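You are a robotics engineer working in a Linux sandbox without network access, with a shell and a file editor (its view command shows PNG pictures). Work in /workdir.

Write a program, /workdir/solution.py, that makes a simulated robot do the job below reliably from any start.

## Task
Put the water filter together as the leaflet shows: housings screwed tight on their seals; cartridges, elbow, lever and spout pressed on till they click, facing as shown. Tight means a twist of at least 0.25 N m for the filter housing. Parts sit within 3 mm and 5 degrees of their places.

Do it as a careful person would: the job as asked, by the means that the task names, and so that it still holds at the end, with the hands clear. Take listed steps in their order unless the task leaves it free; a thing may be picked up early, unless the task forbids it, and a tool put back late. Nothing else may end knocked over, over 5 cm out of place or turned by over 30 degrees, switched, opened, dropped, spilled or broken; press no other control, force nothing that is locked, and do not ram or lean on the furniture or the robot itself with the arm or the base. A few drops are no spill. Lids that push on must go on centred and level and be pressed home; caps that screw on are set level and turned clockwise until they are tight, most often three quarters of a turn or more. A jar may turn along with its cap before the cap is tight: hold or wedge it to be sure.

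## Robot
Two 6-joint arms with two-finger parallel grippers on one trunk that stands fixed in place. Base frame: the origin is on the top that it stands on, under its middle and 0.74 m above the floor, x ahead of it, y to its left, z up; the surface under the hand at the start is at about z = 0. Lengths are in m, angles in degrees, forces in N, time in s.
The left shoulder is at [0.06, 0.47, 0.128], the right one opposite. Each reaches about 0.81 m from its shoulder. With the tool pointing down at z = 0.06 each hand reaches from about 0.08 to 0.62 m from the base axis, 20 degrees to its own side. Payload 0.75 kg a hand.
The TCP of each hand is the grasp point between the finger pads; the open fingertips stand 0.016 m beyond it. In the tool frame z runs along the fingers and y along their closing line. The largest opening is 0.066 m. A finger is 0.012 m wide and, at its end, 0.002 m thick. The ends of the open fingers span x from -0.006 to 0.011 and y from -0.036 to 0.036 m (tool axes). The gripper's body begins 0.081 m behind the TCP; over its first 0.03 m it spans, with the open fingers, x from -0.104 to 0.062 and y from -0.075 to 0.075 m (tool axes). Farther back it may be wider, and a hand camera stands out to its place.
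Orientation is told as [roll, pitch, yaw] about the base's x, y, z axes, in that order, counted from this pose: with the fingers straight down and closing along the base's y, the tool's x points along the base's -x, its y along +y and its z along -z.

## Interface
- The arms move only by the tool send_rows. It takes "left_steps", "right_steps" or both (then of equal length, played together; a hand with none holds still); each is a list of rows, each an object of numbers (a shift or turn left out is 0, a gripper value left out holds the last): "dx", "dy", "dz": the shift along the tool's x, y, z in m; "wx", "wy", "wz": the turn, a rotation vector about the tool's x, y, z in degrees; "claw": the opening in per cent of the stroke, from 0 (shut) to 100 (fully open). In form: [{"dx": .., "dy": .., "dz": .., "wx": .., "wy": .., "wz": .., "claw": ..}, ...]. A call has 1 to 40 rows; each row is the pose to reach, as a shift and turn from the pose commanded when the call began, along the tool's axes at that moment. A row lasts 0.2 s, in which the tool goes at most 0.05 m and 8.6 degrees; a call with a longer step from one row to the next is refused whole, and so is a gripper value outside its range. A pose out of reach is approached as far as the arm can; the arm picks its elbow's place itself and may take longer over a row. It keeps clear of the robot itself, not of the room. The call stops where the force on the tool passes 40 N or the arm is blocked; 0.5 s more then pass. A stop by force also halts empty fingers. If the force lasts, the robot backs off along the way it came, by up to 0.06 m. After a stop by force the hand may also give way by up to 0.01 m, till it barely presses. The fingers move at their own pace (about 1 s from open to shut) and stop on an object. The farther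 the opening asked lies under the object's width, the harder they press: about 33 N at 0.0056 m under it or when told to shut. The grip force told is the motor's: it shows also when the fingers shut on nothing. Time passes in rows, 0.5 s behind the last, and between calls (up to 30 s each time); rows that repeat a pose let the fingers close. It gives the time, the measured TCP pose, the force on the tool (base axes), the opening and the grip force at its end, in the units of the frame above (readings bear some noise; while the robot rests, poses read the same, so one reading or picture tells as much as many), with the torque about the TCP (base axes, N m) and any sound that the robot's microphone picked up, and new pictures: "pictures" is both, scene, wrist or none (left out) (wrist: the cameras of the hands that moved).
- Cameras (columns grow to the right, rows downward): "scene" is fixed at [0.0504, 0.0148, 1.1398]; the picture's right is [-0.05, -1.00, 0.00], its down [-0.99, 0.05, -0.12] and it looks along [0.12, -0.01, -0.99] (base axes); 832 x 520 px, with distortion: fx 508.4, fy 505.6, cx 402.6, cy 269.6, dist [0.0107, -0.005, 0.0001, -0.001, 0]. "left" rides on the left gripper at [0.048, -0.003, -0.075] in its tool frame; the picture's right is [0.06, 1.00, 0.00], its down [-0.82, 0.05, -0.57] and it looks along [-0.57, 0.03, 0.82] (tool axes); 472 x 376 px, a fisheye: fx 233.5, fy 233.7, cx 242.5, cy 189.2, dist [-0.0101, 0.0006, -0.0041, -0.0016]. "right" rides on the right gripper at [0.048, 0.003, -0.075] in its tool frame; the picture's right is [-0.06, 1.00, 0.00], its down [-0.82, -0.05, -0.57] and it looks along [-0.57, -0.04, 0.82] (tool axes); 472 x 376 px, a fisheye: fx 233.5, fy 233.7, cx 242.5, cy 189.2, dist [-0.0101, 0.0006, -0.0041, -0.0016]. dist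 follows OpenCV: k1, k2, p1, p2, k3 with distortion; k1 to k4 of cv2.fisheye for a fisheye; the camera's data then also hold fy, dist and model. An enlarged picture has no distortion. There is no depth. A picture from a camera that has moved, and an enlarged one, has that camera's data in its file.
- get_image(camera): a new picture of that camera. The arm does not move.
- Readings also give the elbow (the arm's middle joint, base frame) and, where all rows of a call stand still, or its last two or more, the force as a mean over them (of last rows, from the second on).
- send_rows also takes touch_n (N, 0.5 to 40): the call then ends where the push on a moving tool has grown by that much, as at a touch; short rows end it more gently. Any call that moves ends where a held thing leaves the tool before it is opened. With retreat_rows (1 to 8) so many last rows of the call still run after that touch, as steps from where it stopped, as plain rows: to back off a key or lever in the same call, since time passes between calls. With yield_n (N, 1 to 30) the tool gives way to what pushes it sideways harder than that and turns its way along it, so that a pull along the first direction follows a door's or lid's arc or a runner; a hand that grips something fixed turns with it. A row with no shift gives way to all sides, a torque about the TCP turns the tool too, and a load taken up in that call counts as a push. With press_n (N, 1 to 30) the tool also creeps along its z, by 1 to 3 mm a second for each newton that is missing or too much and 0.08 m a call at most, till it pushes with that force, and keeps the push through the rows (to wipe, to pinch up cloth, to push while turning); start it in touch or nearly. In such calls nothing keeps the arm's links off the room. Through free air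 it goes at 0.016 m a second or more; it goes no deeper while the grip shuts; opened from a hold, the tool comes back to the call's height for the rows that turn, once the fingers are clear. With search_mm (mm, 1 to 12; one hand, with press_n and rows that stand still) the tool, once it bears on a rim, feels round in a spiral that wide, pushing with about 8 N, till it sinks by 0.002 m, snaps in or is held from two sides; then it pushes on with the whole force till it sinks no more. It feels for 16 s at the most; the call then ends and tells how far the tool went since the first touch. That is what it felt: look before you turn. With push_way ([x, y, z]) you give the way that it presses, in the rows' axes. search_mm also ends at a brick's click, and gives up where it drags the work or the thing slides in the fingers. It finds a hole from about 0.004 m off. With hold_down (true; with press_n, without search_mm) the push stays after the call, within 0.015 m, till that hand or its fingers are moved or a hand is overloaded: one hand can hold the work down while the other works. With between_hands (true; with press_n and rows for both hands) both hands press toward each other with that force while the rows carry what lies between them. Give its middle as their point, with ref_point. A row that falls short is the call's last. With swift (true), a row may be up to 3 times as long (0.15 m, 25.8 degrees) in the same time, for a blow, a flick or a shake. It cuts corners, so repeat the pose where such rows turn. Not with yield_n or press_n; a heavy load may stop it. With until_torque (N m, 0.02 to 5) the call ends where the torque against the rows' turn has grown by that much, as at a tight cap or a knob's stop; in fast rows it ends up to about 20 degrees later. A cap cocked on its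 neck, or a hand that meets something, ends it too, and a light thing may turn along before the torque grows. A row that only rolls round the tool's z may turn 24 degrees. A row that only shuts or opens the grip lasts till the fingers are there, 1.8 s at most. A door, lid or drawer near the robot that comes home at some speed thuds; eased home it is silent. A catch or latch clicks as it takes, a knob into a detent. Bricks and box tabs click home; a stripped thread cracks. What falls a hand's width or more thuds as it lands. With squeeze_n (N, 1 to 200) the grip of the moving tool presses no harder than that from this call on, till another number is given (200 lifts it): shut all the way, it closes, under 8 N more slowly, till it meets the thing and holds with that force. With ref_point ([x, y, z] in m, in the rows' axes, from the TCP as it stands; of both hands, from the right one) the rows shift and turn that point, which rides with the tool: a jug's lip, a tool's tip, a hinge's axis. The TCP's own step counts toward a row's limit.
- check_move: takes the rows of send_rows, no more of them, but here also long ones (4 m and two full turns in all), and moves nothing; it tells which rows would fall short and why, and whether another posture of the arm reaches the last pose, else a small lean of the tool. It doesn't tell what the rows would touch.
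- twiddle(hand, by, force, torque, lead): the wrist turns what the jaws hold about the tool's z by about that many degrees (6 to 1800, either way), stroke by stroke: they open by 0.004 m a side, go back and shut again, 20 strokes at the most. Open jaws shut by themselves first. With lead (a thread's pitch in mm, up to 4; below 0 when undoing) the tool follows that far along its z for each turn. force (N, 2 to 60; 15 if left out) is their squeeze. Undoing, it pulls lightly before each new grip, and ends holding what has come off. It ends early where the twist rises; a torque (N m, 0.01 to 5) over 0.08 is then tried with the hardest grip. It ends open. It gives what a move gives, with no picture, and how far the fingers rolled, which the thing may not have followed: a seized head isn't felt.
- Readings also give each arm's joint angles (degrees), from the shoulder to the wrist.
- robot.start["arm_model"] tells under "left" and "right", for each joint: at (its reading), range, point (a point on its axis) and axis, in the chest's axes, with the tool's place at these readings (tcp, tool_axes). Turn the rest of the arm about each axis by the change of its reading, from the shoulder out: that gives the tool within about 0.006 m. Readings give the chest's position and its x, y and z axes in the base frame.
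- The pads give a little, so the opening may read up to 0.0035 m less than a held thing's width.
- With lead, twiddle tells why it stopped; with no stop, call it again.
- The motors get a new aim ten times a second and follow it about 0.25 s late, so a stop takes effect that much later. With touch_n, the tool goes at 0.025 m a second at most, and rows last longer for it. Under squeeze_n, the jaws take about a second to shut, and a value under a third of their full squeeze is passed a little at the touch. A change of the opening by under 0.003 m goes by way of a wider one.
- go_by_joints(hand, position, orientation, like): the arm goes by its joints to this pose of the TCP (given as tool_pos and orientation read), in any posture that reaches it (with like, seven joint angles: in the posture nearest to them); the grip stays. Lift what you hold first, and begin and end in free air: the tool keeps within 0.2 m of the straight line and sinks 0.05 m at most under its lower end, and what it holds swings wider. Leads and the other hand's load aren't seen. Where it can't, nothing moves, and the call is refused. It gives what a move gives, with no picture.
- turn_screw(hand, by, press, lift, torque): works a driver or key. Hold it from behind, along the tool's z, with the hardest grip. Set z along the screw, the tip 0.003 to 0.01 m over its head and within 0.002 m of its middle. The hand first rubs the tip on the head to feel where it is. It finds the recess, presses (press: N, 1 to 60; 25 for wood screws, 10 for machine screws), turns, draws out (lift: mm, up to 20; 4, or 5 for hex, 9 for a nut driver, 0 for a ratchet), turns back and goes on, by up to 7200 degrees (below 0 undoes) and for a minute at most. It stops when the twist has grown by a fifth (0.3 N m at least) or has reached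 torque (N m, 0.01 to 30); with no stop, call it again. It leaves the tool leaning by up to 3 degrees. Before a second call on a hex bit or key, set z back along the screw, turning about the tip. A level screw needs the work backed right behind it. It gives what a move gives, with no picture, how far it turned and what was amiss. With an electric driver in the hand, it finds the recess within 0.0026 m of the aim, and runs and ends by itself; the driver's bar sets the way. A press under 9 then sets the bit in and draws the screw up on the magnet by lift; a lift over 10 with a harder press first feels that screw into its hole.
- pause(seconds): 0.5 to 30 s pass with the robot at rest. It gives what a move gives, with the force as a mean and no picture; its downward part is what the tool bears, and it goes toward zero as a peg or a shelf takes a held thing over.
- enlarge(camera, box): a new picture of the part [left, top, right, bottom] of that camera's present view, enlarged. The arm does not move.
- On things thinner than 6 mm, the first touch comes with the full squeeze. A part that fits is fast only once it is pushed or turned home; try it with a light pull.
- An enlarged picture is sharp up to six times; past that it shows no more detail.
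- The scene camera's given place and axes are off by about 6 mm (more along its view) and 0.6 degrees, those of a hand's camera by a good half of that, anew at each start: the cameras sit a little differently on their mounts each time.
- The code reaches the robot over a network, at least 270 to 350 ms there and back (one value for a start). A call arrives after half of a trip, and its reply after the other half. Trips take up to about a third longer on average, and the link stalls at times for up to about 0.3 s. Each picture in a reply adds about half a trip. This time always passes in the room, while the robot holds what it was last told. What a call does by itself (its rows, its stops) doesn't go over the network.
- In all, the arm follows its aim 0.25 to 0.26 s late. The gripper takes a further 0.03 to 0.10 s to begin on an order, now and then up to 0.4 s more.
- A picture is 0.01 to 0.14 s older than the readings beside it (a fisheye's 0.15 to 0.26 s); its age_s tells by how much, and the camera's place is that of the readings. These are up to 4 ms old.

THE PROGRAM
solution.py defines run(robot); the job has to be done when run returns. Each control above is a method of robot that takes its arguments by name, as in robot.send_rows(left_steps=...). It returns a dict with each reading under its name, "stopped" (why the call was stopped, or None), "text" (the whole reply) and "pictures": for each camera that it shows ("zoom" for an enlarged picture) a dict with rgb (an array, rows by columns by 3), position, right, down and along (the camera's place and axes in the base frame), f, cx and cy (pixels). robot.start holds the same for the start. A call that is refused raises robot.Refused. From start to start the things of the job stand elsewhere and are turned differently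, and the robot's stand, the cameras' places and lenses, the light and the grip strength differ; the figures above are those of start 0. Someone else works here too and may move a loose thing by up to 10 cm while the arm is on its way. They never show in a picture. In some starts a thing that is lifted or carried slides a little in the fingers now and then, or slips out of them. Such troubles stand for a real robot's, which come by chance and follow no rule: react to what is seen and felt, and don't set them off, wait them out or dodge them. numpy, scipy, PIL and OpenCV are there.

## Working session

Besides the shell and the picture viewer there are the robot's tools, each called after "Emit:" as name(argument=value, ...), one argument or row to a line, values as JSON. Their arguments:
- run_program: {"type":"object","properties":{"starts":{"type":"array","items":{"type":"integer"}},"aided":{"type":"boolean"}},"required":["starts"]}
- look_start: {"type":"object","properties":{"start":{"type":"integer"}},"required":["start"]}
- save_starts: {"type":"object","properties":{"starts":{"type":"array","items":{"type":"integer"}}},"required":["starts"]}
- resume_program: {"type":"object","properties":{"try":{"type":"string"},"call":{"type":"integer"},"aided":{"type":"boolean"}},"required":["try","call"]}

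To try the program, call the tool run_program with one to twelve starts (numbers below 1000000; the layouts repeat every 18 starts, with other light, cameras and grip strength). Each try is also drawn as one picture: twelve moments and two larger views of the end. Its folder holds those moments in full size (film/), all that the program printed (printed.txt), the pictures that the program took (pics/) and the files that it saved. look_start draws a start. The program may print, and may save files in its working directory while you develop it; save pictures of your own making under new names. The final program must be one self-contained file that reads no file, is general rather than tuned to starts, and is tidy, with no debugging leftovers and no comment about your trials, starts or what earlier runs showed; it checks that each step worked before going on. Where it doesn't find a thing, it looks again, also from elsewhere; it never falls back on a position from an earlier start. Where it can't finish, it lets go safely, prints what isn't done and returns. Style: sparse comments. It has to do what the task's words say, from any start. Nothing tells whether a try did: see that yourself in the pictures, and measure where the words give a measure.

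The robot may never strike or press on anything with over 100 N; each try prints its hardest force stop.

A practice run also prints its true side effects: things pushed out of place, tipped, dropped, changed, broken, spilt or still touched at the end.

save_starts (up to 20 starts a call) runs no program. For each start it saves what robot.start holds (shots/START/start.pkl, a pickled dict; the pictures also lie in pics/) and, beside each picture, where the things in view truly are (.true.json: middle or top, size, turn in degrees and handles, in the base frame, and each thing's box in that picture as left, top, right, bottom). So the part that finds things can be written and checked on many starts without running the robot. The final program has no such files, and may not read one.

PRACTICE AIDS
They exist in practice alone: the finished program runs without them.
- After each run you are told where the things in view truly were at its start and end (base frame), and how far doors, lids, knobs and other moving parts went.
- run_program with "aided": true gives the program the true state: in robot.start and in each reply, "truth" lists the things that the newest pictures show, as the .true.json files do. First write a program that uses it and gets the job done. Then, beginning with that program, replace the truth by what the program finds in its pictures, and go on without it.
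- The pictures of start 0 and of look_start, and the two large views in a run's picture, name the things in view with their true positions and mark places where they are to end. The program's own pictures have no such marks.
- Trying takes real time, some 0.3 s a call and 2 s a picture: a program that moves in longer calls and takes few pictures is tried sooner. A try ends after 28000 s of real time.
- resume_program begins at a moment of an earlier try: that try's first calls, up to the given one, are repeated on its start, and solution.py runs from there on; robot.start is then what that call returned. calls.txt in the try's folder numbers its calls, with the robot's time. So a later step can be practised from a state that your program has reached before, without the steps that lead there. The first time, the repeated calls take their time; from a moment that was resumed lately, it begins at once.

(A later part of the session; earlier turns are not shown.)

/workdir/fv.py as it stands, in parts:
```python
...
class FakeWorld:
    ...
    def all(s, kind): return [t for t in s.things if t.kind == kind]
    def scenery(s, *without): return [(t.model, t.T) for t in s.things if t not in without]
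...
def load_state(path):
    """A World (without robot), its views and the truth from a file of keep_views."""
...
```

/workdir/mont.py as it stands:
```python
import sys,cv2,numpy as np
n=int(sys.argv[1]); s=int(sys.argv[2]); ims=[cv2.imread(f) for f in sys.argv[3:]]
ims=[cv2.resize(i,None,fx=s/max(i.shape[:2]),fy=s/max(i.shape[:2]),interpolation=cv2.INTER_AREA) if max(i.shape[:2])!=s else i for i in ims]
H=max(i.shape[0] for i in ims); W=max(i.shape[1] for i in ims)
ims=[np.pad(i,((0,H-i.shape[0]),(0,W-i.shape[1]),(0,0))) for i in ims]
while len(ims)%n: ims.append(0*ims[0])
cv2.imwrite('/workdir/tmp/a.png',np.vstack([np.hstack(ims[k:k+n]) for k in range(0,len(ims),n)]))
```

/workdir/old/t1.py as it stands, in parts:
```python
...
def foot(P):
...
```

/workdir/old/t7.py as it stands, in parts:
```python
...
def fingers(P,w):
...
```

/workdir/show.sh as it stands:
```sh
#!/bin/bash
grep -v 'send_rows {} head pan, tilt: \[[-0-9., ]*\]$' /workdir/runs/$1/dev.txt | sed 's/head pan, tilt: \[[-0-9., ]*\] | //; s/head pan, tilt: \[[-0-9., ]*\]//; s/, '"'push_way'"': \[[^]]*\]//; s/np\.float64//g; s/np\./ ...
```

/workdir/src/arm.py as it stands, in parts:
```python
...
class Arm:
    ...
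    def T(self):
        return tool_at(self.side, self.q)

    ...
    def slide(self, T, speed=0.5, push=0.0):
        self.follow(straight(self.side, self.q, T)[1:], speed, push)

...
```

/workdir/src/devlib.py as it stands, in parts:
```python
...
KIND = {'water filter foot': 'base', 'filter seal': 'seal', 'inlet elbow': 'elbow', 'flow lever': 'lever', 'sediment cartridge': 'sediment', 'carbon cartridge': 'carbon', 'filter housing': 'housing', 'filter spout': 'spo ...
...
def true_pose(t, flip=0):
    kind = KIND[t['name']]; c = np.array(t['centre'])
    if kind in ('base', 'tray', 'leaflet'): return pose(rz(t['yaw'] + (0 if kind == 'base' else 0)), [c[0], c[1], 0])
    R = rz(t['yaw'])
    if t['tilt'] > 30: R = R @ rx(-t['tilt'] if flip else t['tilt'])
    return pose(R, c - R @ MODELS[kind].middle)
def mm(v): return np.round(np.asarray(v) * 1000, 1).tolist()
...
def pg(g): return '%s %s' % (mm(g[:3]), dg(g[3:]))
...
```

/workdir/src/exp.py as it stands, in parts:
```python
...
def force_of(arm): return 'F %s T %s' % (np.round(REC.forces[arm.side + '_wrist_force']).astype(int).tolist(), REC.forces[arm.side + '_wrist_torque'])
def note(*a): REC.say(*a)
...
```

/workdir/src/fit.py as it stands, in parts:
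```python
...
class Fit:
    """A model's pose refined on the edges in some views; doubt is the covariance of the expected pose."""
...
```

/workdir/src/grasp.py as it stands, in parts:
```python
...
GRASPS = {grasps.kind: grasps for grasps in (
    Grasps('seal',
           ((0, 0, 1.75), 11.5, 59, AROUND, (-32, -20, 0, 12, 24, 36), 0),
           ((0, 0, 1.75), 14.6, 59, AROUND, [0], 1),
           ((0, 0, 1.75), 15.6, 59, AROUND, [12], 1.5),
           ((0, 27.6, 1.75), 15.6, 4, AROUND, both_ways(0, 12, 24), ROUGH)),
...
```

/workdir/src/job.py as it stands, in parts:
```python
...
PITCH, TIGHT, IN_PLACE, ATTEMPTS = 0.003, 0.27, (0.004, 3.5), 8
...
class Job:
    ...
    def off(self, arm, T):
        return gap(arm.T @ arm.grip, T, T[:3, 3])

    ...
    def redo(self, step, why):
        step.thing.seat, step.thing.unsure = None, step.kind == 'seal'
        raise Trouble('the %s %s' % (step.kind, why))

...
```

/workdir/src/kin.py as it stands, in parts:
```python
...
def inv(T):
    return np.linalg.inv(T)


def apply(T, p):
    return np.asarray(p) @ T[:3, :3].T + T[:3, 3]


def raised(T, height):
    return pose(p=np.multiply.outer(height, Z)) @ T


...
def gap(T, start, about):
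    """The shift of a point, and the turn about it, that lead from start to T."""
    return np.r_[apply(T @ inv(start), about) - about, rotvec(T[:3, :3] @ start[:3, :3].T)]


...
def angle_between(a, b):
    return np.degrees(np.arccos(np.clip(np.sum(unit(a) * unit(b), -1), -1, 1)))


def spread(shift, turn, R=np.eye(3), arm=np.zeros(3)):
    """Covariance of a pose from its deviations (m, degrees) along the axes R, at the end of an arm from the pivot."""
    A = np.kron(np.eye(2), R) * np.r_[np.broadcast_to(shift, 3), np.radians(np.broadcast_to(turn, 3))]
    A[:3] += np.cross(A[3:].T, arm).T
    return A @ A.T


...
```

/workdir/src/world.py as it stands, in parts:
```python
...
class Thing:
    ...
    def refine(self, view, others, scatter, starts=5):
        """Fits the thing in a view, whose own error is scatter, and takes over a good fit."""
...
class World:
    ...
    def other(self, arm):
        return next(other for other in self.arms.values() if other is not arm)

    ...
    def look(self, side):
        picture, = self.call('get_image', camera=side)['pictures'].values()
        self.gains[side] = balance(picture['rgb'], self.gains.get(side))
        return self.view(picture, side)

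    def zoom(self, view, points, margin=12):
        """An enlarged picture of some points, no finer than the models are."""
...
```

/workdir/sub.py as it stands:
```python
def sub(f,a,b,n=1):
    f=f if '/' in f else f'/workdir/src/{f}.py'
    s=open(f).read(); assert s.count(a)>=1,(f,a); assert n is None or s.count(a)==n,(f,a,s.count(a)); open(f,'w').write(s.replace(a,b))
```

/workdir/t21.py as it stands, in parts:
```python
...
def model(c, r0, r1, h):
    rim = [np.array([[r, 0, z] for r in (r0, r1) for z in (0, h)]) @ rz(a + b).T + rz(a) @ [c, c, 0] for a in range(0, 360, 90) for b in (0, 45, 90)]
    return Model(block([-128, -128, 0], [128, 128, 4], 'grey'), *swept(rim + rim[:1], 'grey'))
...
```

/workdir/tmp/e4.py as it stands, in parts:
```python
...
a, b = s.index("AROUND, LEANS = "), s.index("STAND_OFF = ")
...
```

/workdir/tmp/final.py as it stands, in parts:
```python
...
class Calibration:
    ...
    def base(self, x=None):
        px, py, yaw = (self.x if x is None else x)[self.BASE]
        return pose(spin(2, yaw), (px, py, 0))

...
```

```bash
cd /workdir; ./show.sh 030_start107 | grep -v -E 'rank|review|sweep|cal ' | cut -c1-200
```

```text
[22 1335s] PLAN spout right True 0.72 row 0 lean 2 0 yaw 0
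[26 1344s]   sight spout 0.77 389 [8.0,-2.9,-1.6] [-1.6,-2.3,1.1] est-true [5.1,-2.1,-2.5] yaw -103.9/-105 tilt 4.7/2
[31 1351s]   sight spout 0.75 385 [0.2,0.6,-1.6] [0.2,-0.1,0.1] est-true [5.3,-1.5,-4.0] yaw -103.9/-105 tilt 4.7/2
[35 1359s]   width 8.9
[42 1372s]   base 0.92/268 anchor 0.92/265 [1.0,-0.4,1.0] [0.2,0.0,-0.2]
[42 1372s]   match 7 0.66 ['94','90','91','55','84','17','58'] ['0.63/271','0.45/122']
[42 1372s]   measure [-8.3,-2.8,-1.7] [-1.1,2.4,-0.3] est-true [-3.2,-2.2,-0.8] yaw -63.6/-65 tilt 2.4/2
[42 1372s]     slid [1.0,3.4,0.5] [2.7,-0.4,0.4] TRUE mid [-1.4,-80.5,152.0] yaw -1 tilt 2 EST mid [-1.9,-79.7,151.6]
[48 1382s]   base 0.90/311 anchor 0.92/296 [1.5,-0.3,1.0] [0.2,0.0,-0.2]
[53 1387s]   base 0.90/312 anchor 0.98/195 [0.7,-0.1,-1.2] [-0.0,0.1,-0.3]
[53 1387s]   match 7 0.58 ['86','75','45','68','34','46','22'] ['0.61/311','0.34/134','0.24/141']
[53 1387s]   measure [-0.4,0.2,-1.2] [0.2,-0.2,-0.2] est-true [-4.8,-2.5,-1.7] yaw -63.2/-64 tilt 0.4/1
[53 1387s]     slid [1.3,4.1,1.7] [2.5,-0.4,0.6] TRUE mid [-0.2,-71.1,133.0] yaw 0 tilt 1 EST mid [-0.7,-71.4,131.4]
[54 1396s]   hover [0.0,-0.4,14.2] [-0.0,-0.0,-0.2]
[57 1398s]     true TRUE mid [-1.1,-68.4,131.0] yaw 0 tilt 1 F [1,6,13] T [-0.21,0.02,0.01]
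[57 1398s]   lowered 0 [1.7,3.1,7.6] [0.7,-0.2,-0.1] F [1,6,13] T [-0.21,0.02,0.01] []
[60 1402s]     true TRUE mid [-0.7,-69.8,130.0] yaw 0 tilt 0 grip 21.9
[60 1402s]   press 2 [1.1,1.5,3.0] [0.7,-0.3,0.1] F [2,7,16] T [-0.42,0.02,0.02] []
[63 1404s]     true TRUE mid [-0.7,-69.8,130.0] yaw -1 tilt 1 grip 22.1
[63 1404s]   press 5 [0.6,0.6,2.5] [0.4,-0.2,0.1] F [-1,-9,6] T [0.39,-0.29,0.04] []
[66 1407s]     true TRUE mid [-1.5,-71.6,130.0] yaw -1 tilt 2 grip 22.6
[66 1407s]   press 8 [-2.0,-0.6,-0.1] [-0.2,0.3,-0.2] F [-3,-8,8] T [0.2,-0.17,0.0] []
[69 1410s]     true TRUE mid [-1.1,-70.7,130.0] yaw -1 tilt 1 grip 22.3
[69 1410s]   press 12 [-1.7,-1.0,-0.6] [-0.4,0.4,0.2] F [-3,-3,14] T [0.09,0.02,-0.03] []
[72 1413s]     true TRUE mid [-0.2,-71.1,130.0] yaw -1 tilt 2 grip 22.1
[72 1413s]   press 16 [-0.4,-3.1,-9.0] [-1.0,0.2,0.0] F [0,6,16] T [-0.15,-0.01,0.07] []
[72 1413s] TROUBLE the spout does not click
[80 1440s]   inspect base (True_,(0.93),136,'[1.0,0.3,0.1] [-0.1,0.0,-0.3]')
[87 1453s] PLAN spout right True 1.76 row 0 lean 47 0 yaw -0
[94 1471s]   base 0.90/276 anchor 0.92/142 [0.4,-0.6,0.3] [0.2,-0.1,-0.2]
[94 1471s]   match 7 0.63 ['-13','-13','50','23','28','59','-2'] ['0.54/264','0.19/134']
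[94 1471s]   measure [-2.3,1.1,31.5] [-2.8,13.2,-7.2] est-true [11.8,3.8,10.9] yaw -71.3/-65 tilt 15.7/0
[94 1471s]     slid [-1.6,-11.6,-30.2] [15.5,-4.0,7.8] TRUE mid [-2.4,-77.8,173.0] yaw -1 tilt 0 EST mid [-1.1,-60.3,184.1]
[99 1481s]   base 0.88/268 anchor 0.91/154 [0.7,-0.7,0.3] [0.3,-0.0,-0.2]
[104 1489s]   base 0.87/248 anchor 0.97/188 [0.5,0.6,-2.1] [0.1,0.0,-0.5]
[104 1489s]   match 7 0.60 ['68','37','59','77','42','51','26'] ['0.65/208','0.40/141','0.24/94']
[104 1489s]   measure [-0.1,-2.6,-9.5] [-1.4,-0.1,-0.8] est-true [6.4,4.8,5.4] yaw -64.4/-59 tilt 1.2/16
[104 1489s]     slid [-1.6,-11.3,-20.7] [16.1,-2.6,8.4] TRUE mid [2.7,-88.1,121.0] yaw 5 tilt 16 EST mid [0.5,-75.0,126.4]
[106 1499s]   hover [0.7,0.1,20.7] [-0.1,0.1,-0.0]
[109 1502s]     true TRUE mid [1.3,-86.3,120.0] yaw 6 tilt 16 F [0,4,10] T [-0.43,0.0,-0.09]
[109 1502s]   lowered 0 [-0.2,1.3,11.1] [0.2,-0.0,-0.1] F [0,4,10] T [-0.43,0.0,-0.09] []
[112 1505s]     true TRUE mid [0.9,-87.2,120.0] yaw 6 tilt 17 grip 22.2
[114 1505s]     true TRUE mid [0.9,-87.2,120.0] yaw 6 tilt 17 F [-2,4,13] T [-0.41,-0.02,-0.15]
[114 1505s]   lowered 1 [-0.2,1.6,10.9] [0.3,-0.1,-0.0] F [-2,4,13] T [-0.41,-0.02,-0.15] []
[117 1509s]     true TRUE mid [1.3,-88.5,119.0] yaw 7 tilt 19 grip 22.2
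[117 1509s]   press 2 [-1.5,1.6,5.2] [0.6,0.1,0.3] F [-3,2,15] T [-0.45,-0.12,-0.03] []
[120 1512s]     true TRUE mid [1.8,-89.9,118.0] yaw 7 tilt 20 grip 21.9
[120 1512s]   press 5 [-1.8,0.3,2.5] [0.3,0.1,-0.2] F [-2,-2,12] T [0.22,-0.13,0.09] []
[123 1515s]     true TRUE mid [2.2,-91.2,117.0] yaw 7 tilt 21 grip 22.7
[123 1515s]   press 8 [-2.4,-1.1,-1.1] [-0.4,0.3,0.1] F [-5,-11,8] T [0.31,-0.05,0.08] []
[126 1518s]     true TRUE mid [2.3,-93.4,115.0] yaw 7 tilt 23 grip 21.8
[126 1518s]   press 12 [-3.0,-2.4,-5.9] [-0.7,0.4,-0.4] F [-4,-1,13] T [-0.05,-0.1,0.02] []
[126 1518s] TROUBLE the spout does not click
[133 1544s]   inspect base (True_,(0.94),144,'[0.7,-0.4,0.1] [-0.0,0.1,-0.2]')
[140 1557s] PLAN spout right True 3.76 row 0 lean 47 0 yaw 0
[147 1574s]   base 0.88/257 anchor 0.92/197 [1.7,0.9,1.0] [0.2,0.3,-0.2]
[147 1574s]   match 7 0.61 ['79','61','54','56','-97','69','60'] ['0.71/290','0.26/117']
[147 1574s]   measure [25.6,5.2,-3.9] [1.7,-9.7,-0.4] est-true [21.3,6.2,-15.8] yaw -72.5/-65 tilt 6.4/8
[147 1574s]     slid [-2.5,-21.9,-19.2] [6.5,-0.6,8.9] TRUE mid [-1.9,-79.2,186.0] yaw -1 tilt 8 EST mid [1.0,-52.3,170.2]
[153 1584s]   base 0.92/311 anchor 0.92/207 [1.4,0.5,0.2] [0.1,0.2,-0.0]
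[158 1592s]   base 0.91/311 anchor 0.98/177 [0.3,1.3,-2.6] [0.4,-0.0,-0.6]
[158 1592s]   match 7 0.53 ['64','38','61','53','34','49','42'] ['0.64/296','0.39/139','0.25/109']
[158 1592s]   measure [6.6,4.0,0.1] [2.1,-3.3,-0.6] est-true [22.6,11.3,-14.0] yaw -63.8/-56 tilt 3.8/14
[158 1592s]     slid [-2.2,-23.3,-17.5] [2.6,-0.7,9.5] TRUE mid [2.8,-103.7,148.0] yaw 8 tilt 14 EST mid [1.3,-73.2,134.1]
[165 1604s]   base 0.91/307 anchor 0.99/181 [0.6,1.9,-2.4] [0.4,-0.0,-0.6]
[170 1612s]   base 0.92/306 anchor 0.97/163 [-1.1,-1.6,1.4] [0.0,-0.2,-0.2]
[170 1612s]   match 7 0.51 ['43','29','43','28','42','47','12'] ['0.60/315','0.18/133','0.33/145']
[170 1612s]   measure [4.9,2.3,11.2] [1.2,-2.8,1.6] est-true [22.8,10.5,-6.3] yaw -61.7/-55 tilt 2.9/10
[170 1612s]     slid [-2.8,-24.0,-27.3] [-0.4,-0.2,8.0] TRUE mid [-0.3,-103.3,152.0] yaw 9 tilt 10 EST mid [-1.2,-73.0,145.7]
[172 1623s]   hover [0.5,-0.6,19.9] [-0.3,0.1,0.0]
[175 1625s]     true TRUE mid [0.1,-102.4,133.0] yaw 7 tilt 7 F [0,3,4] T [-0.31,0.02,0.04]
[175 1625s]   lowered 0 [0.7,1.1,10.2] [0.1,0.0,-0.3] F [0,3,4] T [-0.31,0.02,0.04] []
[178 1628s]     true TRUE mid [1.9,-103.3,120.0] yaw 7 tilt 7 grip 22.2
[178 1628s]   press 2 [0.2,-0.4,-2.6] [-0.3,0.1,-0.2] F [0,3,5] T [-0.32,0.11,0.0] []
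[181 1631s]     true TRUE mid [1.9,-103.3,118.0] yaw 7 tilt 7 grip 22.0
[181 1631s]   press 5 [0.6,-1.2,-4.6] [-0.4,-0.0,0.0] F [2,12,2] T [-0.32,0.0,0.05] []
[181 1631s] TROUBLE the spout does not click
[185 1657s] END cpu 53.697751837
```

```bash
cd /workdir && R=runs/030_start107; ls $R/o*measure* | tr '\n' ' '; python mont.py 4 480 $R/o0054_measure0.jpg $R/o0054_measure1.jpg $R/o0054_measure2.jpg $R/o0043_measure0.jpg $R/o0095_measure0.jpg $R/o0095_measure1.jpg $R/o0105_measure0.jpg $R/o0105_measure1.jpg; cat t28.py fv.py
```

```text
runs/030_start107/o0043_measure0.jpg runs/030_start107/o0043_measure1.jpg runs/030_start107/o0054_measure0.jpg runs/030_start107/o0054_measure1.jpg runs/030_start107/o0054_measure2.jpg runs/030_start107/o0095_measure0.jpg runs/030_start107/o0095_measure1.jpg runs/030_start107/o0105_measure0.jpg runs/030_start107/o0105_measure1.jpg runs/030_start107/o0105_measure2.jpg runs/030_start107/o0148_measure0.jpg runs/030_start107/o0148_measure1.jpg runs/030_start107/o0159_measure0.jpg runs/030_start107/o0159_measure1.jpg runs/030_start107/o0159_measure2.jpg runs/030_start107/o0171_measure0.jpg runs/030_start107/o0171_measure1.jpg runs/030_start107/o0171_measure2.jpg # benchmark of find_in_hand on saved views
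import fv, dev, sys
from fv import *
from multiprocessing import Pool
def one(f):
    w, views, e = load_state(f); said = []
    dev.note = lambda *a: said.append(' '.join(map(str, a[1:-1])))
    arm = [a for a in w.arms.values() if a.held][0]; th = arm.held
    if sys.argv[2] != 'all' and th.kind not in sys.argv[2].split(','): return None
    t0 = time.process_time()
    try: find_in_hand(w, arm, views, 0.003); ok = True
    except Trouble: ok = False
    ts = [t for t in e['seen'] if KIND[t['name']] == th.kind]; b = [t for t in e['seen'] if KIND[t['name']] == 'base']
    if not ts or not b: return None
    t = min(ts, key=lambda t: np.linalg.norm(th.middle - t['centre'])); base, = w.all('base')
    err = apply(inv(base.T), th.middle) - apply(inv(true_pose(b[0])), t['centre'])
    yaw = 0 if th.kind in ROUND else (heading(th.T[:, 0]) - heading(base.T[:, 0]) - t['yaw'] + b[0]['yaw'] + 180) % 360 - 180
    return f, th.kind, ok, err * 1000, yaw, said[-1], time.process_time() - t0
if __name__ == '__main__':
    out = [r for r in Pool(2).map(one, sorted(glob.glob(f'runs/{sys.argv[1]}/hand*.pkl'))) if r]
    for kind in GRASPS:
        rs = [r for r in out if r[1] == kind]
        if not rs: continue
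        E = np.array([r[3] for r in rs]); print(kind, len(rs), 'median', np.median(E, 0).round(1), 'p90 xy', np.percentile(np.linalg.norm(E[:, :2], axis=1), 90).round(1), 'cpu %.1f' % np.mean([r[6] for r in rs]))
        for r in rs:
            if not r[2] or np.linalg.norm(r[3][:2]) > 3.5 or abs(r[3][2]) > 3.5 or abs(r[4]) > 5: print('    ', r[0][9:], r[2], r[3].round(1), round(r[4]), r[5])
# offline helpers for the survey views
from dev import *
def note(*a):
    if VERBOSE: print(*a)
VERBOSE = True; EXTRA = {}
def snap(*a): pass
def keep_views(*a): pass
def load_views(path):
    raw, things, truth, *more = pickle.load(open(path, 'rb')); EXTRA.clear(); EXTRA.update(*more)
    views = []
    for rgb, gain, side, T, f, fy, centre, fisheye, k, bl in raw:
        v = View.__new__(View)
        v.rgb, v.side, v.T, v.f, v.fy, v.centre, v.fisheye, v.k = rgb, side, T, f, fy, centre, fisheye, k
        g = gain if len(bl) == 6 and not any(r[7] for r in raw) else balance(rgb, gain) if fisheye else g
        v.image = rgb.astype(np.float32) * np.float32(g)
        ms = [hand_model(0.066)], [hand_model(0.066), FOREARM, UPPER_ARM]
        ms = ms[1] * 2 if len(bl) == 6 else ms[0] + ms[1] if side == 'left' else ms[1] + ms[0]
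        v.blockers = list(zip(ms, bl)); views.append(v)
    return views, things, truth
class FakeWorld:
    def __init__(s, things):
        s.things = []; s.refuted = []; s.walls = (0.56, 0.58); s.arms = {}
        for kind, T, seat in things:
            t = Thing(kind, T); t.seat = seat; s.things.append(t)
    def all(s, kind): return [t for t in s.things if t.kind == kind]
    def scenery(s, *without): return [(t.model, t.T) for t in s.things if t not in without]
def truth_of(thing):
    ts = [t for t in TRUTH if KIND[t['name']] == thing.kind]
    if not ts: return 'not seen'
    t = min(ts, key=lambda t: np.linalg.norm(thing.middle - t['centre']))
    return 'est-true %s yaw %.1f/%.0f tilt %.1f/%d' % (mm(thing.middle - t['centre']), heading(thing.T[:, 0]), t['yaw'], angle_between(thing.T[:3, 2], Z), t['tilt'])
class Stub:
    class Refused(Exception): pass
def log_views(run, upto=10**6):
    log = load_log(run); r = Stub(); r.start = log[0]; w = World(r); out = []; truth = {}
    for n, d in enumerate(log[:upto + 1]):
        for side in SHOULDER:
            if side + '_tool_pos' in d: w.readings[side] = Reading(side, d)
        if n and d['pics']:
            (c, p), = d['pics'].items(); p = load_pic(run, p); side = d['args']['camera']
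            if c != 'zoom': w.gains[side] = balance(p['rgb'], w.gains.get(side))
            out.append(w.view(p, side))
        if d['pics']:
            for t in d.get('truth') or []: truth[t['name'], tuple(t['centre'])] = t
    return w, out, list(truth.values())
class FakeReading:
    def __init__(s, side, q, width, T): s.side, s.q, s.width, s.T = side, q, width, T
_START = pickle.load(open('/workdir/shots/0/start.pkl', 'rb'))
def load_state(path):
    """A World (without robot), its views and the truth from a file of keep_views."""
    views, things, truth = load_views(path); e = dict(EXTRA)
    r = Stub(); r.start = _START; w = World(r)
    w.calibration.x, w.calibration.P, w.walls, w.spot = e['x'], e['P'], e['walls'], e['spot']
    for (kind, T, seat), u in zip(things, e['unsure']):
        t = Thing(kind, T); t.seat, t.unsure = seat, u; w.things.append(t)
    for side, v in e['readings'].items():
        w.readings[side] = FakeReading(side, *v)
        if e['held'][side]:
            a = w.arms[side]; i, a.grip, a.row = e['held'][side]; a.held = w.things[i]
    for v in views:
        if len(v.blockers) == 6:
            for k, side in ((0, 'left'), (3, 'right')): v.blockers[k] = hand_model(round(w.readings[side].width, 4)), v.blockers[k][1]
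    w.enclose(0); w.begun = True; TRUTH[:] = truth
    return w, views, e
TRUTH = []
import dev as _dev
_dev.note, _dev.snap, _dev.keep_views, _dev.truth_of = note, snap, keep_views, truth_of
```

View /workdir/tmp/a.png

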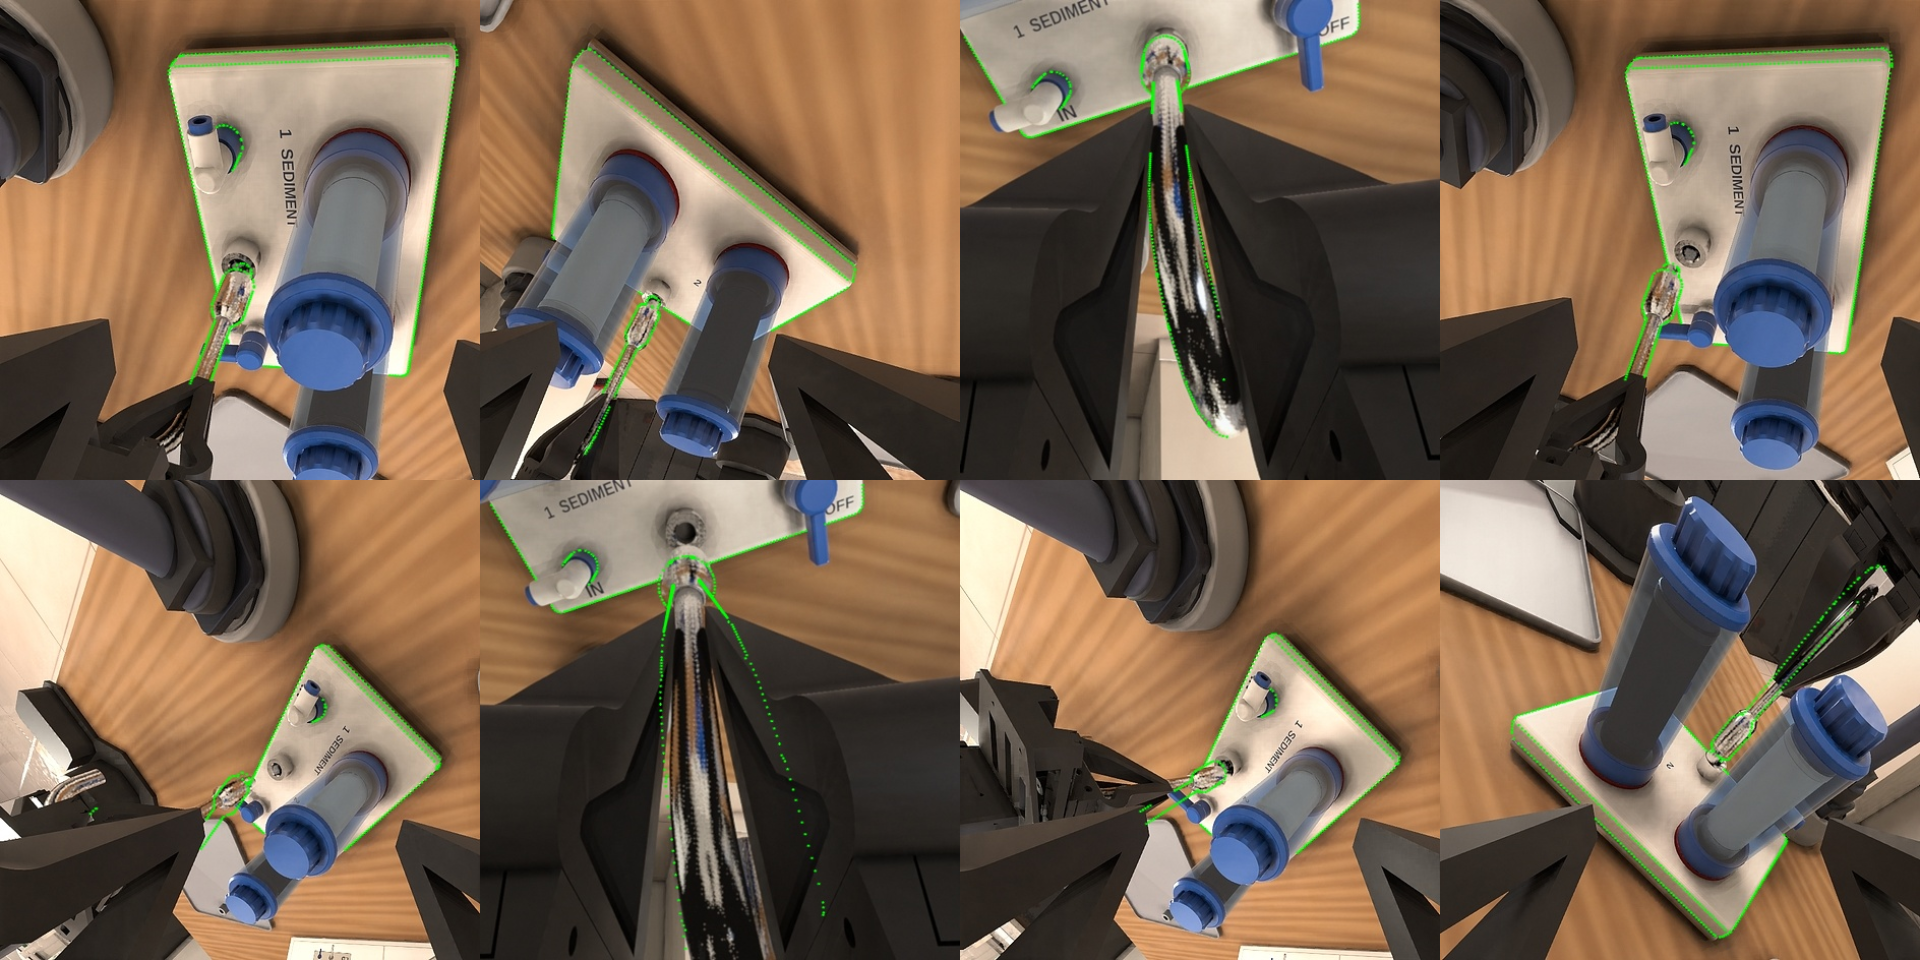

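```bash
cd /workdir && cat dev.py | head -30; ls runs/030_start107/hand*.pkl; cat > t46.py <<'EOF'
import fv, dev, sys
from fv import *
dev.note = lambda *a: None
w, views, e = load_state(sys.argv[1])
arm = [a for a in w.arms.values() if a.held][0]; thing = arm.held; expected = arm.T @ arm.grip; base, = w.all('base')
t = [t for t in e['seen'] if KIND[t['name']] == thing.kind][0]; b = [t for t in e['seen'] if KIND[t['name']] == 'base'][0]
lever = expected[:3, :3] @ (thing.model.middle - arm.pinch); others = w.scenery(thing)
for bold in (1, 2):
  for sunk in range(0, 33, 4):
    for order in (1, -1):
        slip = 0.0035; shift, turn = bold * slip, bold * 1200 * slip
        thing.doubt = spread([shift, 0.001, shift], [turn / 3, turn, turn / 2], arm.T[:3, :3], lever) + spread(0, [0, 0, 6 * (bold - 1)], expected[:3, :3], lever)
        thing.T = raised(expected, sunk / 1000)
        fits = [thing.refine(v, others, spread(0.0005, 0.3), 3 + 2 * bold) for v in views[::order]][::order]
        err = apply(inv(base.T), thing.middle) - apply(inv(true_pose(b)), t['centre'])
        print(bold, sunk, order, ['%.2f/%d' % (f.score, f.count) for f in fits], '%.0f' % sum(f.count * (f.score - 0.4) for f in fits), 'err', mm(err), 'tilt %.1f' % angle_between(thing.T[:3, 2], Z), 'slid', pg(gap(inv(inv(arm.T) @ thing.T), GRASPS['spout'].G[arm.row, 0], arm.pinch)))
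EOF
OMP_NUM_THREADS=1 python t46.py runs/030_start107/hand0095.pkl
```

```text
import json, pickle, glob, sys, os, time
ALL = 'kin cam solid parts fit calib arm grasp world plan find job'
for f in os.environ.get('MODS', ALL).split():
    if os.path.exists(f'/workdir/src/{f}.py'): exec(compile(open(f'/workdir/src/{f}.py').read(), f'/workdir/src/{f}.py', 'exec'))
exec(open('/workdir/src/devlib.py').read())
def shot(i): return pickle.load(open(f'/workdir/shots/{i}/start.pkl', 'rb'))
def truth(i):
    th = {}
    for c in ['scene', 'left', 'right']:
        for t in json.load(open(f'/workdir/shots/{i}/pics/000_{c}.true.json'))['things']:
            th[(t['name'], tuple(t['centre']))] = t
    return list(th.values())
def load_log(d):
    out = []
    with open(f'/workdir/runs/{d}/log.pkl', 'rb') as f:
        while True:
            try: out.append(pickle.load(f))
            except Exception: return out
def load_pic(d, p):
    return dict(p, rgb=cv2.imread(f'/workdir/runs/{d}/' + p['file'])[..., ::-1].copy())
def grid(ims, n, size=None):
    if size: ims = [fitto(i, *size) for i in ims]
    H = max(i.shape[0] for i in ims); W = max(i.shape[1] for i in ims)
    ims = [np.pad(i, ((0, H - i.shape[0]), (0, W - i.shape[1]), (0, 0))) for i in ims]
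    while len(ims) % n: ims.append(np.zeros_like(ims[0]))
    return np.vstack([np.hstack(ims[k:k + n]) for k in range(0, len(ims), n)])
def save(im, n='a'): cv2.imwrite(f'/workdir/tmp/{n}.png', np.ascontiguousarray(im[..., ::-1]))
np.set_printoptions(precision=4, suppress=True, linewidth=170)
def fitto(im, w, h):
    s = min(w / im.shape[1], h / im.shape[0])
runs/030_start107/hand0043.pkl
runs/030_start107/hand0054.pkl
runs/030_start107/hand0095.pkl
runs/030_start107/hand0105.pkl
runs/030_start107/hand0148.pkl
runs/030_start107/hand0159.pkl
runs/030_start107/hand0171.pkl
1 0 1 ['0.34/133', '0.40/306'] -9 err [0.2, -0.2, -23.7] tilt 2.3 slid [1.3, 4.1, 1.7] [2.5, -0.4, 0.6]
1 0 -1 ['0.34/133', '0.40/306'] -9 err [0.2, -0.2, -23.7] tilt 2.3 slid [1.3, 4.1, 1.7] [2.5, -0.4, 0.6]
1 4 1 ['0.33/130', '0.41/320'] -6 err [0.2, -0.2, -19.7] tilt 2.3 slid [1.3, 4.3, -2.3] [2.5, -0.4, 0.6]
1 4 -1 ['0.33/130', '0.41/320'] -6 err [0.2, -0.2, -19.7] tilt 2.3 slid [1.3, 4.3, -2.3] [2.5, -0.4, 0.6]
1 8 1 ['0.40/115', '0.38/262'] -4 err [0.2, -0.2, -15.7] tilt 2.3 slid [1.3, 4.5, -6.3] [2.5, -0.4, 0.6]
1 8 -1 ['0.40/115', '0.38/262'] -4 err [0.2, -0.2, -15.7] tilt 2.3 slid [1.3, 4.5, -6.3] [2.5, -0.4, 0.6]
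1 12 1 ['0.45/114', '0.49/252'] 28 err [0.8, 2.3, -8.2] tilt 5.8 slid [1.0, 1.3, -12.2] [5.9, -1.2, -0.4]
1 12 -1 ['0.34/98', '0.49/252'] 17 err [0.8, 2.3, -8.2] tilt 5.8 slid [1.0, 1.3, -12.2] [5.9, -1.2, -0.4]
1 16 1 ['0.41/110', '0.63/259'] 60 err [0.4, 4.8, -5.2] tilt 7.8 slid [-0.0, -1.3, -14.5] [7.8, -1.7, 2.5]
1 16 -1 ['0.34/100', '0.63/259'] 53 err [0.4, 4.8, -5.2] tilt 7.8 slid [-0.0, -1.3, -14.5] [7.8, -1.7, 2.5]
1 20 1 ['0.53/92', '0.48/250'] 33 err [-0.9, 1.3, -1.7] tilt 0.9 slid [1.0, 3.9, -21.2] [0.9, 0.1, 3.3]
1 20 -1 ['0.32/93', '0.68/261'] 65 err [1.0, 5.7, -2.5] tilt 7.7 slid [-0.2, -1.9, -17.4] [7.7, -1.8, 1.8]
1 24 1 ['0.57/89', '0.48/250'] 36 err [-1.2, 1.6, -1.3] tilt 1.0 slid [1.0, 3.7, -21.5] [1.1, 0.0, 3.8]
1 24 -1 ['0.36/87', '0.69/267'] 73 err [1.2, 6.7, 1.2] tilt 8.3 slid [-0.3, -2.5, -20.9] [8.3, -1.9, 1.7]
1 28 1 ['0.54/96', '0.48/251'] 33 err [-0.8, 1.4, -1.4] tilt 0.8 slid [0.9, 3.9, -21.6] [0.8, 0.2, 3.5]
1 28 -1 ['0.37/81', '0.66/267'] 68 err [1.6, 7.6, 6.7] tilt 8.4 slid [-0.3, -2.5, -26.5] [8.4, -2.0, 1.4]
1 32 1 ['0.52/78', '0.42/243'] 15 err [-1.1, 2.3, 12.5] tilt 2.5 slid [1.3, 2.7, -37.2] [-2.3, 0.1, 3.2]
1 32 -1 ['0.40/72', '0.70/275'] 81 err [2.2, 10.3, 9.6] tilt 9.3 slid [-0.9, -4.8, -29.4] [9.3, -2.1, 1.5]
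2 0 1 ['0.40/134', '0.64/185'] 46 err [-0.1, 17.5, -6.9] tilt 16.8 slid [-1.1, -16.6, -12.7] [16.8, -2.4, 10.8]
2 0 -1 ['0.34/99', '0.64/185'] 39 err [-0.1, 17.5, -6.9] tilt 16.8 slid [-1.1, -16.6, -12.7] [16.8, -2.4, 10.8]
2 4 1 ['0.40/124', '0.65/270'] 68 err [-0.8, 6.3, -5.8] tilt 10.3 slid [-0.4, -3.6, -13.0] [10.4, -1.7, 6.4]
2 4 -1 ['0.32/97', '0.65/270'] 59 err [-0.8, 6.3, -5.8] tilt 10.3 slid [-0.4, -3.6, -13.0] [10.4, -1.7, 6.4]
2 8 1 ['0.38/143', '0.69/267'] 74 err [-1.6, 12.3, -5.6] tilt 15.2 slid [-0.4, -10.6, -12.8] [15.2, -3.1, 9.7]
2 8 -1 ['0.35/94', '0.69/267'] 73 err [-1.6, 12.3, -5.6] tilt 15.2 slid [-0.4, -10.6, -12.8] [15.2, -3.1, 9.7]
2 12 1 ['0.40/145', '0.68/262'] 73 err [-0.4, 6.4, -3.8] tilt 10.1 slid [-0.4, -3.3, -15.1] [10.1, -1.9, 5.3]
2 12 -1 ['0.35/93', '0.68/262'] 69 err [-0.4, 6.4, -3.8] tilt 10.1 slid [-0.4, -3.3, -15.1] [10.1, -1.9, 5.3]
2 16 1 ['0.42/109', '0.69/271'] 80 err [0.2, 7.9, -0.7] tilt 10.0 slid [-0.6, -4.2, -18.5] [10.1, -1.9, 4.8]
2 16 -1 ['0.36/91', '0.69/271'] 75 err [0.2, 7.9, -0.7] tilt 10.0 slid [-0.6, -4.2, -18.5] [10.1, -1.9, 4.8]
2 20 1 ['0.46/102', '0.39/253'] 4 err [0.3, 0.7, -5.7] tilt 6.7 slid [-0.9, 3.6, -15.5] [4.0, 5.2, 6.9]
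2 20 -1 ['0.38/71', '0.69/294'] 85 err [1.5, 12.6, 11.3] tilt 11.0 slid [-1.1, -6.9, -30.8] [11.0, -2.4, 4.5]
2 24 1 ['0.56/86', '0.43/240'] 21 err [-2.3, 2.7, 3.0] tilt 2.7 slid [1.1, 2.9, -27.7] [-2.5, -0.7, 5.8]
2 24 -1 ['0.41/68', '0.71/286'] 88 err [1.2, 13.6, 13.5] tilt 11.0 slid [-1.0, -7.3, -33.2] [11.0, -2.2, 5.5]
2 28 1 ['0.53/95', '0.45/248'] 25 err [0.5, 0.5, -1.9] tilt 3.6 slid [-0.1, 4.4, -20.0] [2.8, 2.2, 3.5]
2 28 -1 ['0.41/65', '0.67/288'] 78 err [1.0, 16.1, 18.9] tilt 12.0 slid [-1.0, -8.7, -38.6] [12.1, -2.3, 7.4]
2 32 1 ['0.50/93', '0.46/235'] 24 err [0.2, 0.6, -1.4] tilt 1.2 slid [0.8, 4.7, -22.4] [-0.6, 0.6, 1.7]
2 32 -1 ['0.42/75', '0.62/259'] 57 err [0.0, 7.2, 8.5] tilt 8.3 slid [-0.1, -1.8, -28.2] [8.3, -2.0, 4.3]
```

```bash
cd /workdir && cat > e3.py <<'EOF'
from sub import sub
sub('job', '''            far = world.zoom(world.look(world.other(arm).side), np.vstack([thing.corners, foot.corners]), 5)
            anchor = Fit([far], foot.model, base, spread(0.003, 0.5), others)
            if anchor.score > 0.5:
                far.T = base @ inv(anchor.T) @ far.T
                views, seen = [far, *views], True
''', '''            wide = world.look(world.other(arm).side)
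            far = [world.zoom(wide, np.vstack([thing.corners, foot.corners]), 5)]
            anchor = Fit(far, foot.model, base, spread(0.003, 0.5), others)
            if anchor.score > 0.5:
                if arm.held and thing.kind == 'spout':
                    far.append(world.zoom(wide, apply(thing.T, SPOUT_FOOT), 8))
                for view in far:
                    view.T = base @ inv(anchor.T) @ view.T
                views, seen = far + views, True
''')
sub('job', '''PITCH, TIGHT,''', '''SPOUT_FOOT = np.array([(x, y, z) for x in (-0.01, 0.01) for y in (-0.01, 0.01) for z in (-0.005, 0.08)])
PITCH, TIGHT,''')
sub('job', '''    def insert(self, arm, step, seat, entry, hovering=False):''', '''    def goes_in(self, arm, aim, entry):
        """Lowers the held part and tells whether it follows. The smooth spout may slide instead, so it goes deeper."""
        for depth, lag in ((0.007, 0.0025), (0.011, 0.0025)) if arm.held.kind == 'spout' else ((0.007, 0.0035),):
            goal = raised(aim, entry - depth)
            for push in (0, 1):
                arm.slide(goal @ inv(arm.grip), 0.12, push)
                note('  lowered', push, pg(self.off(arm, aim)), force_of(arm), self.world.sounds)  #dev
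                if self.off(arm, goal)[2] < lag:
                    break
            else:
                return False
        return True

    def back_off(self, arm, rim):
        """Lifts a part that has stood on a rim, and allows for its slide in the fingers."""
        arm.grip = inv(arm.T) @ raised(arm.T @ arm.grip, max(0, -0.002 - self.off(arm, rim)[2]))
        arm.slide(raised(rim, 0.006) @ inv(arm.grip), 0.2)

    def insert(self, arm, step, seat, entry, hovering=False):''')
sub('job', '''            for push in (0, 1):
                arm.slide(raised(aim, entry - 0.007) @ inv(arm.grip), 0.12, push)
                note('  lowered', push, pg(self.off(arm, goal)), force_of(arm), world.sounds)  #dev
                if self.off(arm, goal)[2] < entry - (0.0045 if thing.kind == 'spout' else 0.0035):
                    return goal
            arm.slide(raised(aim, entry + 0.006) @ inv(arm.grip), 0.2)
''', '''            if self.goes_in(arm, aim, entry):
                return goal
            self.back_off(arm, raised(aim, entry))
''')
sub('job', '''        if world.sounds[-1:] != ['snap']:
            self.redo(step, 'does not click')
''', '''        if world.sounds[-1:] != ['snap']:
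            step.thing.seat = None
            self.back_off(arm, raised(goal, step.entry))
            self.redo(step, 'does not click')
''')
EOF
python e3.py && sed -n '/def clear/,/^def run/p' src/job.py
```

```text
    def clear(self):
        """Lays down what is held and takes the hands away."""
        world = self.world
        for arm in world.arms.values():
            try:
                self.retreat(arm)
                if arm.held:
                    here = Stop(world, arm.held, arm.held.T)
                    here.keep_to(arm)
                    moves = [Move(arm.held, here, Stop(world, arm.held, T, wary=False, rough=True))
                             for T in free_spots(world, arm.held, 60)]
                    for move in sorted((move for move in moves if move.cost < np.inf), key=lambda move: move.cost)[:1]:
                        self.put_down(arm, move)
                world.park(arm)
            except MISHAPS as trouble:
                print('The %s hand is not clear: %s' % (arm.side, trouble))


def run(robot):
```

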